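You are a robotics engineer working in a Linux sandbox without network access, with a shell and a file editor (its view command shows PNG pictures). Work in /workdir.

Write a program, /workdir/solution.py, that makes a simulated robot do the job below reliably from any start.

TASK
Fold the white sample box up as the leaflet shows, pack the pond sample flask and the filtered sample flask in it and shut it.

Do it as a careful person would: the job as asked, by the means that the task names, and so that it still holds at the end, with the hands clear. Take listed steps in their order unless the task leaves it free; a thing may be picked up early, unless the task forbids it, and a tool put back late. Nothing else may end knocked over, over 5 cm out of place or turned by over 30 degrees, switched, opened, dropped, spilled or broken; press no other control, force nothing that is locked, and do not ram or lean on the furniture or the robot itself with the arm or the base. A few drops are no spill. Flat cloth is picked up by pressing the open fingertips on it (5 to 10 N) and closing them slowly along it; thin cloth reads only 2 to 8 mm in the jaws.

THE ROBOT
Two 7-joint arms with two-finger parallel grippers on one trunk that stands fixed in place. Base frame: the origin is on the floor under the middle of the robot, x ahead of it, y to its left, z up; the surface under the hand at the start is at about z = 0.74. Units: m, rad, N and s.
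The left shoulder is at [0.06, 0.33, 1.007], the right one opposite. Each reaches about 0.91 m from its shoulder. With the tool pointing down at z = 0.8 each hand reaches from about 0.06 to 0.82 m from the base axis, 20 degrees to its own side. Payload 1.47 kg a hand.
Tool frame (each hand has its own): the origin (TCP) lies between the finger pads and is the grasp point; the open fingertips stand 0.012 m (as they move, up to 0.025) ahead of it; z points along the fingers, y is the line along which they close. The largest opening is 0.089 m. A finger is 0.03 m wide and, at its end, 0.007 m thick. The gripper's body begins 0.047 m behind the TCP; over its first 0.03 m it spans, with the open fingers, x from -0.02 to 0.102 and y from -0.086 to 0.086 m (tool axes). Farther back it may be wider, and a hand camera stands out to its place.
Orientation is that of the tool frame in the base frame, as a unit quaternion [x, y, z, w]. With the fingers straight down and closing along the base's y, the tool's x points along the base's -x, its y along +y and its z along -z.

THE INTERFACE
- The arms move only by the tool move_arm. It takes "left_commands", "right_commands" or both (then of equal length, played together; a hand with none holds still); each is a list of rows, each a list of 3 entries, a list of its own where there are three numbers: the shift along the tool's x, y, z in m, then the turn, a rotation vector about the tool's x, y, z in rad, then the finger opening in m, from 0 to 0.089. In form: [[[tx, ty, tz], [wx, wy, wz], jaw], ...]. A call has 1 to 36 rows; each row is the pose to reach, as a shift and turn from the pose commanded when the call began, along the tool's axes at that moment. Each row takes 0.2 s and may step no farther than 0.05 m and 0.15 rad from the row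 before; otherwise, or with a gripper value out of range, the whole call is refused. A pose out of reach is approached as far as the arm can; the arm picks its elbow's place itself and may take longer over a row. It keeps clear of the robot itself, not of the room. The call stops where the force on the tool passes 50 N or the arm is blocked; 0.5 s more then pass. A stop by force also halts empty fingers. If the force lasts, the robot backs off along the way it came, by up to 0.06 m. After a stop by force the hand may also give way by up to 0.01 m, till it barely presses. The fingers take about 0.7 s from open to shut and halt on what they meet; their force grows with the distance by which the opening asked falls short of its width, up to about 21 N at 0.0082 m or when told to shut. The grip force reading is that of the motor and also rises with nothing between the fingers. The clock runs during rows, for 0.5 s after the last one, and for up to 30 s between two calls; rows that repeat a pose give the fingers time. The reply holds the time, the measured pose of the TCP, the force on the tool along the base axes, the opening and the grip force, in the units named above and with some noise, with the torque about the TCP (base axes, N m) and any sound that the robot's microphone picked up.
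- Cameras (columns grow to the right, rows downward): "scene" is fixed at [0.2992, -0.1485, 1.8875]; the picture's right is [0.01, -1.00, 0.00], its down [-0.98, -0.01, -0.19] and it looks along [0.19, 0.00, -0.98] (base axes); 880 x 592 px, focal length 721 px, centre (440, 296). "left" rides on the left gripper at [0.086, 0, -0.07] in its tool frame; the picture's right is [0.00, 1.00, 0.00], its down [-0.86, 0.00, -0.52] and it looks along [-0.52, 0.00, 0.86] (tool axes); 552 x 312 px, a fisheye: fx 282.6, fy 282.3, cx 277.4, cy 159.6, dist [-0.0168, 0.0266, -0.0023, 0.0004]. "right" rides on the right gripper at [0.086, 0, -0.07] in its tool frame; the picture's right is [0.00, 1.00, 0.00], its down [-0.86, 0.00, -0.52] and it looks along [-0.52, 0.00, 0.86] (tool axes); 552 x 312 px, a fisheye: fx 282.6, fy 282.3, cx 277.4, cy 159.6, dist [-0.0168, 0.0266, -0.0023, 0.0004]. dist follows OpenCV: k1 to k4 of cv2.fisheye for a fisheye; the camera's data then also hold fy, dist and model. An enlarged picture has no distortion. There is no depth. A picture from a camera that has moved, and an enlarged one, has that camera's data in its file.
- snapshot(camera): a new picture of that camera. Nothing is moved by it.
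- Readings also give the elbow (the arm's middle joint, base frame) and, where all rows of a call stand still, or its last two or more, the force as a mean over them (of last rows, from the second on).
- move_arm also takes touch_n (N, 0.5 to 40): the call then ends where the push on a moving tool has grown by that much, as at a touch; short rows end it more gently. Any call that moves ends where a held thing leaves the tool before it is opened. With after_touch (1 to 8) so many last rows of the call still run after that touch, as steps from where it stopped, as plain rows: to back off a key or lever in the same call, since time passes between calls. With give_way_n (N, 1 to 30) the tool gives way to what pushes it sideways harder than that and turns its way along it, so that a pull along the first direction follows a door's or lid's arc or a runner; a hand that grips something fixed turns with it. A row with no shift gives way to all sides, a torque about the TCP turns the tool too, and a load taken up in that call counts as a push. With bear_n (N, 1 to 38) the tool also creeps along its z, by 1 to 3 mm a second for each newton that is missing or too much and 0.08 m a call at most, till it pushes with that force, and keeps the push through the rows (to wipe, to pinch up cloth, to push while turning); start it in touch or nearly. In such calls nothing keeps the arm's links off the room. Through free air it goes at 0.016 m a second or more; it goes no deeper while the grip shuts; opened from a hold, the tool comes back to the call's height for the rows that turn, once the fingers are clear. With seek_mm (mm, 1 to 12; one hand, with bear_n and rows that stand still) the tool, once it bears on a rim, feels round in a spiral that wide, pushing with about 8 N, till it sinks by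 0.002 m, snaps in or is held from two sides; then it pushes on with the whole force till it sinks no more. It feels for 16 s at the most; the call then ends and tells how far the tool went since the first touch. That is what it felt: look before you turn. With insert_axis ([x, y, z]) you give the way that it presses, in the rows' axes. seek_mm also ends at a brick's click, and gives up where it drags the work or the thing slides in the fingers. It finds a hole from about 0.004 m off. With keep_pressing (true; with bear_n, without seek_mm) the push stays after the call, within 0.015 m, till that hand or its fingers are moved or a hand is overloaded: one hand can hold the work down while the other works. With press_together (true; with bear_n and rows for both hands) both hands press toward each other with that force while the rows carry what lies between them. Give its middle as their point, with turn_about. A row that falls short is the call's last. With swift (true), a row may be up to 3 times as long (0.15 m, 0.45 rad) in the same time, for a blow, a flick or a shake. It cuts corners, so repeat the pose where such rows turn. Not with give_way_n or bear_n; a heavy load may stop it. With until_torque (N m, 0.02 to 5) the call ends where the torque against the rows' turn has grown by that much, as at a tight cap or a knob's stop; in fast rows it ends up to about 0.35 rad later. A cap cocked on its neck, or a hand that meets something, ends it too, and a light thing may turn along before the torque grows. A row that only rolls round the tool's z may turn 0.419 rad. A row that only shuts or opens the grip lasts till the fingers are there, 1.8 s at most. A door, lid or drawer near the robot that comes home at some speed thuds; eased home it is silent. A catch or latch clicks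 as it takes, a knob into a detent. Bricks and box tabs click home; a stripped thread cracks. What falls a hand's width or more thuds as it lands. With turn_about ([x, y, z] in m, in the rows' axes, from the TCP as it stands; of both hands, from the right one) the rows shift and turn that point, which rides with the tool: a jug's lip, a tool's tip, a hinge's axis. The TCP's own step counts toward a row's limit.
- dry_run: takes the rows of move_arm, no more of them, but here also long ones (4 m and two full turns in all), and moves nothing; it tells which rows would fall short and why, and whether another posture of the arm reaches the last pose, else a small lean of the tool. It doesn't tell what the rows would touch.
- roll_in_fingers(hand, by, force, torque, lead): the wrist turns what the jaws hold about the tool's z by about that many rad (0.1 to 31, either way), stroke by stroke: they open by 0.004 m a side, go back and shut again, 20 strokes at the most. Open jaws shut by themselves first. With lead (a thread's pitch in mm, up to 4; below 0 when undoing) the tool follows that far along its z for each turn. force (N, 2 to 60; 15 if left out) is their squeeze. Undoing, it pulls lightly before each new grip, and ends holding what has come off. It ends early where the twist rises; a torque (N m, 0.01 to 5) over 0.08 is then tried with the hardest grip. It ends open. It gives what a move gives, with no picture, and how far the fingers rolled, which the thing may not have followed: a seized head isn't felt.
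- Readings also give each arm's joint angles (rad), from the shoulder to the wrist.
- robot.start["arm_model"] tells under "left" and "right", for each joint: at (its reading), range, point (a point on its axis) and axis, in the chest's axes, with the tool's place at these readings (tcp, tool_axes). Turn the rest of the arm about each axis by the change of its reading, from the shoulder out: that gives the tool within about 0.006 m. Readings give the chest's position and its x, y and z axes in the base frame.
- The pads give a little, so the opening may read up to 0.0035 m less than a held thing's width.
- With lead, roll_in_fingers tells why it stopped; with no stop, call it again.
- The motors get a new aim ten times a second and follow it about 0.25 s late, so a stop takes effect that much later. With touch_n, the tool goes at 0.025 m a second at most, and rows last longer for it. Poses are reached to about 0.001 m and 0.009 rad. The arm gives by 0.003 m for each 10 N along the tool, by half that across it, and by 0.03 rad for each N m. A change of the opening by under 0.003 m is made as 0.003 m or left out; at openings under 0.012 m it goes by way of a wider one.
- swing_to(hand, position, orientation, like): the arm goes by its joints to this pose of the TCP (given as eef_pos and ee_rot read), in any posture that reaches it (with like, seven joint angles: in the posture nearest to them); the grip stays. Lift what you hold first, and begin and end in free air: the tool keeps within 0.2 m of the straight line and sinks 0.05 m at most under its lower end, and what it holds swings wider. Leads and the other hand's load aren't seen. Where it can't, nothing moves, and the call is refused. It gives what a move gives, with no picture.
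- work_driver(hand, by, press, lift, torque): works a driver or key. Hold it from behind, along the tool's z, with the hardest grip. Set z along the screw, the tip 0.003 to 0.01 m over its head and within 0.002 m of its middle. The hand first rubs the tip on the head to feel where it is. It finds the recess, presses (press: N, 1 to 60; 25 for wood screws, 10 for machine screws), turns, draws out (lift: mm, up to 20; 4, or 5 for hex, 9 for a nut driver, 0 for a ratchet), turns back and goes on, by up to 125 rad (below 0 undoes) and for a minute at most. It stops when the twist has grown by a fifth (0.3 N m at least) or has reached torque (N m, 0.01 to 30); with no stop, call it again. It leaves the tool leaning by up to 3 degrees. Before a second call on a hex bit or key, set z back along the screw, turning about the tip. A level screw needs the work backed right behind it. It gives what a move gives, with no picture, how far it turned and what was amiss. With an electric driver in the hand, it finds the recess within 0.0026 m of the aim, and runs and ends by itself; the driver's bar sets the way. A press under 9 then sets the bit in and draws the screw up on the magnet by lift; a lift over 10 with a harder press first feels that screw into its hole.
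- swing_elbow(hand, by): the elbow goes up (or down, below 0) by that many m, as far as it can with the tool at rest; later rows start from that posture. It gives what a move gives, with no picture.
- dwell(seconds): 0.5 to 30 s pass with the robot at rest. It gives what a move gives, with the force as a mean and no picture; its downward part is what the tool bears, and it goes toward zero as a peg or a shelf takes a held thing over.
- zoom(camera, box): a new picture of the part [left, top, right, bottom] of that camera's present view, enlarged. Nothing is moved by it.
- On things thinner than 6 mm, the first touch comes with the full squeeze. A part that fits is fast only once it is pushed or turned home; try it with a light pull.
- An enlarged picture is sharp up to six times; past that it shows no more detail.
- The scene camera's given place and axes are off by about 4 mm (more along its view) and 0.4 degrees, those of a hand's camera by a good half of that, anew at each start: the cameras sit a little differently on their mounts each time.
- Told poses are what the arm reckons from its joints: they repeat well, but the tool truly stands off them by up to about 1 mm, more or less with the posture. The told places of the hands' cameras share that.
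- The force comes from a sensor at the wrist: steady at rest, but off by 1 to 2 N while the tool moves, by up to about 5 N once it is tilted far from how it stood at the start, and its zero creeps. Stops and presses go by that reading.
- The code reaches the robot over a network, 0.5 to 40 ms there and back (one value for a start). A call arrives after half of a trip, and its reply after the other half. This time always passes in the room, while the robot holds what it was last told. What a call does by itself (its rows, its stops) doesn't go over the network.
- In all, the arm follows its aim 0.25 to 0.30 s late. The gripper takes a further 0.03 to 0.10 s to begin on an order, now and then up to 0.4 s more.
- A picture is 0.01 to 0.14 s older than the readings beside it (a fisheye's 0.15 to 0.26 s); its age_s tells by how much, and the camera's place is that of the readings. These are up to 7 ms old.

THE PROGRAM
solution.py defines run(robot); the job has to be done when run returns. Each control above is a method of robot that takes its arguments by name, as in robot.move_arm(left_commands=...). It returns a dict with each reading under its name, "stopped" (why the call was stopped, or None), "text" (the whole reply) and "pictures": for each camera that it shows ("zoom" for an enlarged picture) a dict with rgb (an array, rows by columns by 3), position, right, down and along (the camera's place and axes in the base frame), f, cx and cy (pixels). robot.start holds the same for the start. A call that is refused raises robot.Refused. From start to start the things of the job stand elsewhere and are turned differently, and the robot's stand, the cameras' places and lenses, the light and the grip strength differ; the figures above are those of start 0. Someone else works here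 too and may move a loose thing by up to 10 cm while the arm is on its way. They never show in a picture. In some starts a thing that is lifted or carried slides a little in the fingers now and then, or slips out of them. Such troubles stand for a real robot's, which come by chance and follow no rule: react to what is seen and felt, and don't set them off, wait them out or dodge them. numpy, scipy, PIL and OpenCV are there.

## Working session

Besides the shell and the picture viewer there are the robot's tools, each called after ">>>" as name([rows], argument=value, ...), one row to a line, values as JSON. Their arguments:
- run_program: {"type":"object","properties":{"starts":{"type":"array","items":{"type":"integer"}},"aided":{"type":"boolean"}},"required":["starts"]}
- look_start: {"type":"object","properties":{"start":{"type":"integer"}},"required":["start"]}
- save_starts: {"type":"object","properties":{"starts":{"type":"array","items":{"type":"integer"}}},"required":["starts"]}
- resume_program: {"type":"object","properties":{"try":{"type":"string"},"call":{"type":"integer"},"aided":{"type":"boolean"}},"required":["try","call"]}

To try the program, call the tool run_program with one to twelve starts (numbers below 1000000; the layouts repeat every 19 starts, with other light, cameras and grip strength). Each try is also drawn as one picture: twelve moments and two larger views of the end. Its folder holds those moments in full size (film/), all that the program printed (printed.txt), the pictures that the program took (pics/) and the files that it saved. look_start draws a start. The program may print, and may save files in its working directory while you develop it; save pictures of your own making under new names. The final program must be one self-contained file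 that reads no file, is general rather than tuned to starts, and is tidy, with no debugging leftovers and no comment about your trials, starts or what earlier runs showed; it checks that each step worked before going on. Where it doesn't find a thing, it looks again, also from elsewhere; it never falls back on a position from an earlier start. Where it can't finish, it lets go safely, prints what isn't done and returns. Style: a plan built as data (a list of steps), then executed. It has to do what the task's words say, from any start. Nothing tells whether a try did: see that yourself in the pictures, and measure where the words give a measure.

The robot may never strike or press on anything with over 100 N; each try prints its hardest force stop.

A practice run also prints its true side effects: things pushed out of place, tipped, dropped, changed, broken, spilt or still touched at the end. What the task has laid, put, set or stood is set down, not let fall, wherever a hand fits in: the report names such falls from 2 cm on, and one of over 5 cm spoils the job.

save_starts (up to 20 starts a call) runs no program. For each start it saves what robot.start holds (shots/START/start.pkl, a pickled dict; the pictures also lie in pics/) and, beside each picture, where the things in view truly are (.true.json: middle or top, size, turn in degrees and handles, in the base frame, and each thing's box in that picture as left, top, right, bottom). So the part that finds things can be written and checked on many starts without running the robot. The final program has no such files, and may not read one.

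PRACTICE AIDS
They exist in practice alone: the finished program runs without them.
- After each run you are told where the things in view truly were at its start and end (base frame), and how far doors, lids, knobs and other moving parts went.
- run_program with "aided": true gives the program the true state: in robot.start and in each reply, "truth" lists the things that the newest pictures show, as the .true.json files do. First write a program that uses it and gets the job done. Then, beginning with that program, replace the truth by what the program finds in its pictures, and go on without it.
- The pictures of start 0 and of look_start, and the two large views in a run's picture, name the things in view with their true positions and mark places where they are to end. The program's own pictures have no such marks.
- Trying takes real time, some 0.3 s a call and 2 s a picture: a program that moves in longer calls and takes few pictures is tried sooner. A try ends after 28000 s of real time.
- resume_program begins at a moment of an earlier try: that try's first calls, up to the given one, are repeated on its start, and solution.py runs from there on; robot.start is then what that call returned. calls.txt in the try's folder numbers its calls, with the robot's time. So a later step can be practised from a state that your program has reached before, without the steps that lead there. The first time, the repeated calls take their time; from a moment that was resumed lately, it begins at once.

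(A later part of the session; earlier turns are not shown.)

View /tmp/m.png

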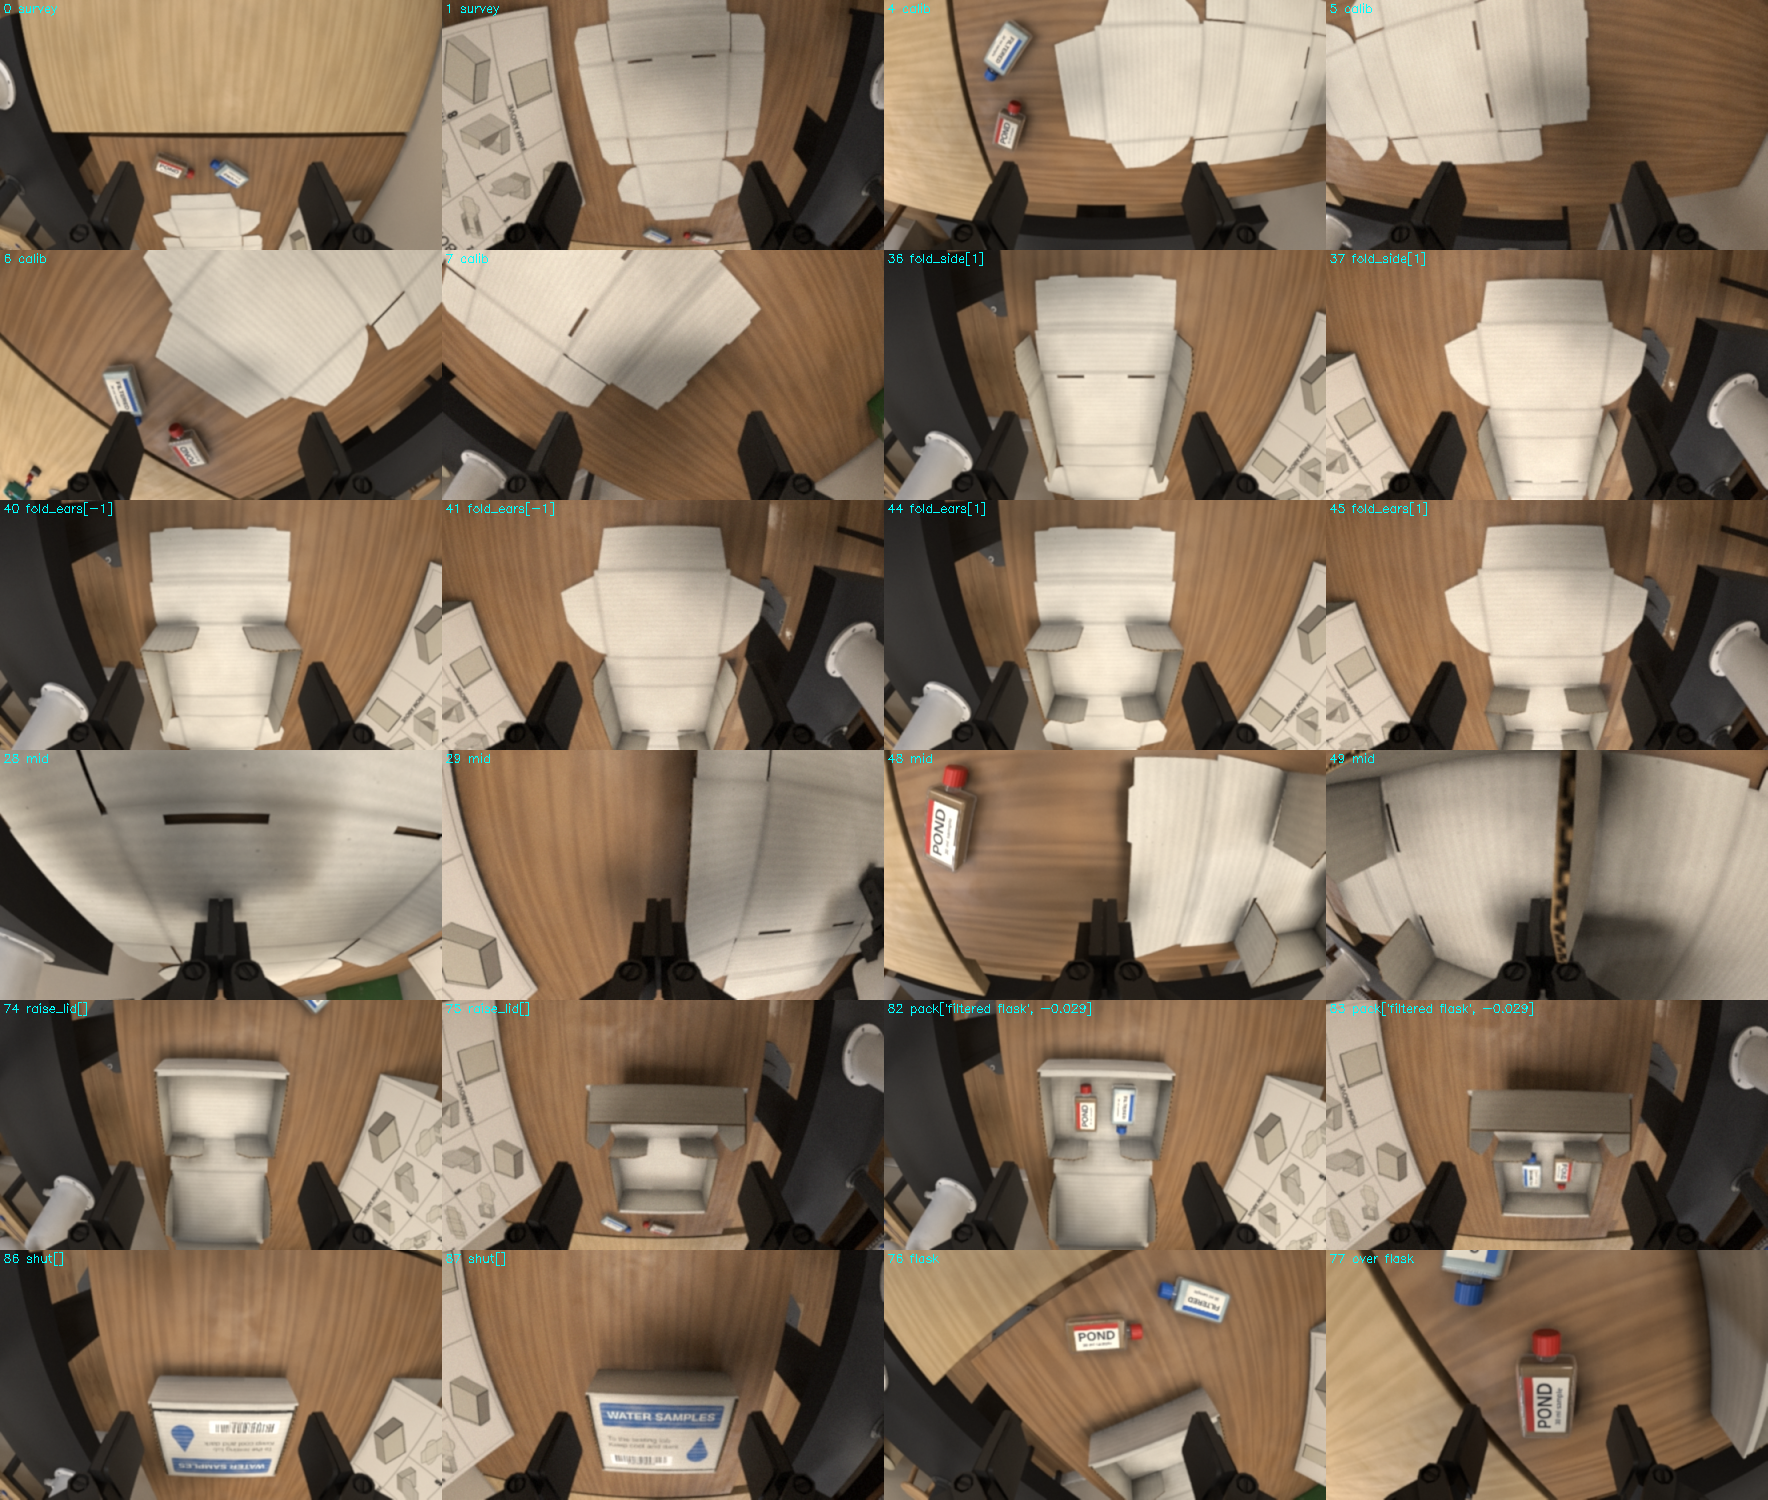

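```bash
cd /workdir && ls -la . dev && cat mk.sh && cat dev/core.py 2>/dev/null || cat core.py
```

```text
.:
total 16852
drwxr-xr-x  9 agent agent    4096 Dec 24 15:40 .
drwxr-xr-x 22 root  root     4096 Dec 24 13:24 ..
drwxr-xr-x  2 agent agent    4096 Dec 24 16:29 __pycache__
-rw-r--r--  1 agent agent 1649989 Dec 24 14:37 a.png
-rw-r--r--  1 agent agent 1990404 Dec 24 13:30 b.png
drwxr-xr-x  2 agent agent    4096 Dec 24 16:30 dev
-rw-r--r--  1 agent agent 4218393 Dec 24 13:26 m0.png
-rw-r--r--  1 agent agent 4305158 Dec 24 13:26 m12.png
-rw-r--r--  1 agent agent  848284 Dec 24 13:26 m18.png
-rw-r--r--  1 agent agent 4143909 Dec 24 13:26 m6.png
-rwxr-xr-x  1 agent agent     182 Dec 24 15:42 mk.sh
drwxr-xr-x  2 agent agent    4096 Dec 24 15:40 old
drwxr-xr-x  2 agent agent    4096 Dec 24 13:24 pics
drwxr-xr-x 57 agent agent    4096 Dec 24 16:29 runs
drwxr-xr-x 21 agent agent    4096 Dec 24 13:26 shots
-rw-r--r--  1 agent agent   45048 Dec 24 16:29 solution.py
drwxr-xr-x  3 agent agent    4096 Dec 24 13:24 start0

dev:
total 128
drwxr-xr-x 2 agent agent  4096 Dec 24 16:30 .
drwxr-xr-x 9 agent agent  4096 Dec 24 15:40 ..
-rw-r--r-- 1 agent agent  5408 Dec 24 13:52 base.py
-rw-r--r-- 1 agent agent  1553 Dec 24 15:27 clear.py
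-rw-r--r-- 1 agent agent  7790 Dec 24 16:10 core.py
-rw-r--r-- 1 agent agent  5496 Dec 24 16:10 dbg.py
-rw-r--r-- 1 agent agent   872 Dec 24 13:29 e1.py
-rw-r--r-- 1 agent agent  2050 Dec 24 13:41 e2.py
-rw-r--r-- 1 agent agent  2460 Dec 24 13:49 e3.py
-rw-r--r-- 1 agent agent  1899 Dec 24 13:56 e4.py
-rw-r--r-- 1 agent agent 24532 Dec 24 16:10 job.py
-rw-r--r-- 1 agent agent  3287 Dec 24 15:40 model.py
-rw-r--r-- 1 agent agent   560 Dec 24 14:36 mont.py
-rw-r--r-- 1 agent agent   579 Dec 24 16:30 sheet.py
-rw-r--r-- 1 agent agent  2762 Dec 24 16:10 stub.py
-rw-r--r-- 1 agent agent   499 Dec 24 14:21 t1.py
-rw-r--r-- 1 agent agent   321 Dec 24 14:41 t2.py
-rw-r--r-- 1 agent agent   347 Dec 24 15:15 t3.py
-rw-r--r-- 1 agent agent   122 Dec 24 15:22 t4.py
-rw-r--r-- 1 agent agent  1372 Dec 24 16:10 t5.py
-rw-r--r-- 1 agent agent  1181 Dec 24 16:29 t6.py
-rw-r--r-- 1 agent agent  1461 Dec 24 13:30 v1.py
-rw-r--r-- 1 agent agent   719 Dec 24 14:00 v2.py
-rw-r--r-- 1 agent agent  1534 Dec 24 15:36 v3.py
#!/bin/sh
# mk.sh parts...   (after core, model)
cd /workdir; cat dev/core.py dev/model.py $(for p in "$@"; do echo dev/$p.py; done) > solution.py; python3 -m py_compile solution.py
import re

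import numpy as np
import cv2
from scipy.spatial import cKDTree
from scipy.spatial.transform import Rotation

HANDS = ("left", "right")
SIDE = {"left": 1, "right": -1}
UP = np.array([0.0, 0.0, 1.0])
OPEN = 0.089


class Trouble(Exception):
    """A step did not come out as it should."""


def unit(v):
    v = np.asarray(v, float)
    return v / np.linalg.norm(v)


def turn(axis, degrees):
    return Rotation.from_rotvec(unit(axis) * np.radians(degrees)).as_matrix()


def cos(degrees):
    return np.cos(np.radians(degrees))


def sin(degrees):
    return np.sin(np.radians(degrees))


def wrap(degrees):
    return (degrees + 180.0) % 360.0 - 180.0


def span(first, last, step):
    """Evenly spaced values after `first` up to `last`, at most `step` apart."""
    count = max(1, int(np.ceil(abs(last - first) / step)))
    return np.linspace(first, last, count + 1)[1:]


def reach(jaw):
    """How far the fingertips stand ahead of the TCP at this opening."""
    return np.sqrt(0.055 ** 2 - (jaw / 2 - 0.009) ** 2) - 0.030


def attitude(heading, lean=(0.0, 0.0)):
    """Fingers down, camera side toward `heading`, wrist leaning by `lean` (base x, y; degrees)."""
    upright = turn(UP, heading) @ np.diag([1.0, -1.0, -1.0])
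    return Rotation.from_rotvec(np.radians([-lean[1], lean[0], 0.0])).as_matrix() @ upright


def heading_and_lean(rot):
    """The inverse of attitude()."""
    top = -rot[:, 2]
    lean = top[:2] / max(np.hypot(*top[:2]), 1e-9) * np.degrees(np.arccos(np.clip(top[2], -1, 1)))
    side = (attitude(0.0, lean) @ np.diag([1.0, -1.0, -1.0])).T @ rot[:, 0]
    return np.degrees(np.arctan2(side[1], side[0])), lean


class Arms:
    """Moves the hands through poses (position, rotation, opening) given in the base frame."""

    def __init__(self, robot):
        self.robot = robot
        self.reply = robot.start
        self.aim = {h: self.pose(h) for h in HANDS}
        self.shoulder = {h: np.array(robot.start["arm_model"][h]["point"][0]) for h in HANDS}
        self.clicks = 0
        self.carrying = False

    def pose(self, hand):
        gap = self.reply[hand + "_finger_gap"]
        return (np.array(self.reply[hand + "_eef_pos"], float),
                Rotation.from_quat(self.reply[hand + "_ee_rot"]).as_matrix(),
                float(np.clip(gap, 0, OPEN)) if gap > 0.002 else 0.0)

    def force(self, hand):
        return np.array(self.reply.get(hand + "_mean force", self.reply[hand + "_wrist_force"]), float)

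    def note(self, reply):
        self.reply = reply
        self.clicks += str(reply.get("heard", "")).count("click")
        return reply

    def anchor(self, hand):
        """Take the measured pose as the commanded one; true while the hand is free."""
        self.aim[hand] = self.pose(hand)[:2] + (self.aim[hand][2],)

    def move(self, ways, step=0.035, swivel=0.13, **options):
        """Play a list of poses for each hand; returns why the robot stopped, or None."""
        rows = {h: [] for h in ways}
        here = {h: self.aim[h] for h in ways}
        for i in range(max(len(w) for w in ways.values())):
            goal = {h: w[min(i, len(w) - 1)] for h, w in ways.items()}
            twist = {h: Rotation.from_matrix(here[h][1].T @ goal[h][1]).as_rotvec() for h in ways}
            count = int(np.ceil(max(max(np.linalg.norm(goal[h][0] - here[h][0]) / step,
                                        np.linalg.norm(twist[h]) / swivel, 1e-6) for h in ways)))
            for h in ways:
                for t in np.arange(1, count + 1) / count:
                    rows[h].append((here[h][0] + t * (goal[h][0] - here[h][0]),
                                    here[h][1] @ Rotation.from_rotvec(t * twist[h]).as_matrix(), goal[h][2]))
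            here = goal
        first = 0
        while first < max(len(r) for r in rows.values()):
            commands = {}
            for h in ways:
                origin, axes, _ = self.aim[h]
                part = rows[h][first:first + 36]
                commands[h + "_commands"] = [
                    [(axes.T @ (p - origin)).tolist(), Rotation.from_matrix(axes.T @ r).as_rotvec().tolist(), float(j)]
                    for p, r, j in part]
                self.aim[h] = part[-1]
            reply = self.note(self.robot.move_arm(**commands, **options))
            why = reply["stopped"] or next((k for k in reply if "out of reach" in k), None)
            if why:
                for h in ways:
                    self.anchor(h)
                if self.carrying or "held thing left" not in why:
                    return why
            first += int(re.search(r"row (\d+)", why).group(1)) if why else 36
        return None

    def follow(self, ways, **options):
        why = self.move(ways, **options)
        if why:
            raise Trouble("a move was cut short (%s)" % why)

    def shifted(self, hand, by, jaw=None):
        position, rot, opening = self.aim[hand]
        return position + np.asarray(by, float), rot, opening if jaw is None else jaw

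    def touch(self, hand, by, force=3.0):
        """Go straight on by at most `by`; tells whether something was met."""
        why = self.move({hand: [self.shifted(hand, by)]}, step=0.003, touch_n=force)
        if why and "as was asked" not in why:
            raise Trouble("a probing move was cut short (%s)" % why)
        return bool(why)

    def wait(self, seconds):
        self.note(self.robot.dwell(seconds=seconds))

    def bearing(self, hand, position):
        """The direction of a place as seen from the hand's shoulder."""
        shoulder = self.shoulder[hand]
        return np.degrees(np.arctan2(position[1] - shoulder[1], position[0] - shoulder[0]))

    def distance(self, hand, position):
        """How far a place is from the hand's shoulder, seen from above."""
        return np.linalg.norm((position - self.shoulder[hand])[..., :2], axis=-1)

    def straighten(self, hand, bearing, wrist):
        """Swing a free hand half a metre out from its shoulder with the elbow straight up."""
        position = [*(self.shoulder[hand][:2] + 0.5 * np.array([cos(bearing), sin(bearing)])), 1.0]
        like = [-SIDE[hand] * np.radians(bearing), 0.08, 0.0, 1.85, 0.0, 1.21, SIDE[hand] * np.radians(wrist)]
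        self.note(self.robot.swing_to(hand=hand, position=np.array(position).tolist(), like=np.array(like).tolist(),
                                      orientation=Rotation.from_matrix(attitude(bearing + wrist)).as_quat().tolist()))
        self.anchor(hand)

    def way_to(self, hand, goal, height):
        """Up, across and down to `goal`, turning the wrist the way round that its stop allows."""
        position, rot, jaw = self.aim[hand]
        (h0, l0), (h1, l1) = heading_and_lean(rot), heading_and_lean(goal[1])
        wrist = np.degrees(self.reply[hand + "_joint angles"][6]) * SIDE[hand]
        wrist -= self.bearing(hand, goal[0]) - self.bearing(hand, position)
        h1 = h0 + wrap(wrist + h1 - h0) - wrist
        start = np.r_[position[:2], max(position[2], height)]
        end = np.r_[goal[0][:2], max(goal[0][2], height)]
        count = int(np.ceil(max(np.linalg.norm(end - start) / 0.034, (abs(h1 - h0) + np.linalg.norm(l1 - l0)) / 7.0, 1)))
        way = [(start, rot, jaw)]
        for t in np.arange(1, count + 1) / count:
            way.append((start + t * (end - start), attitude(h0 + t * (h1 - h0), l0 + t * (l1 - l0)), goal[2]))
        return way

    def travel(self, goals, height):
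        """Carry free hands over everything lower than `height` to their goals."""
        self.follow({h: self.way_to(h, g, height) for h, g in goals.items()})
        for h in goals:
            self.anchor(h)
        self.follow({h: [g] for h, g in goals.items()}, step=0.025)
        for h in goals:
            self.anchor(h)
```

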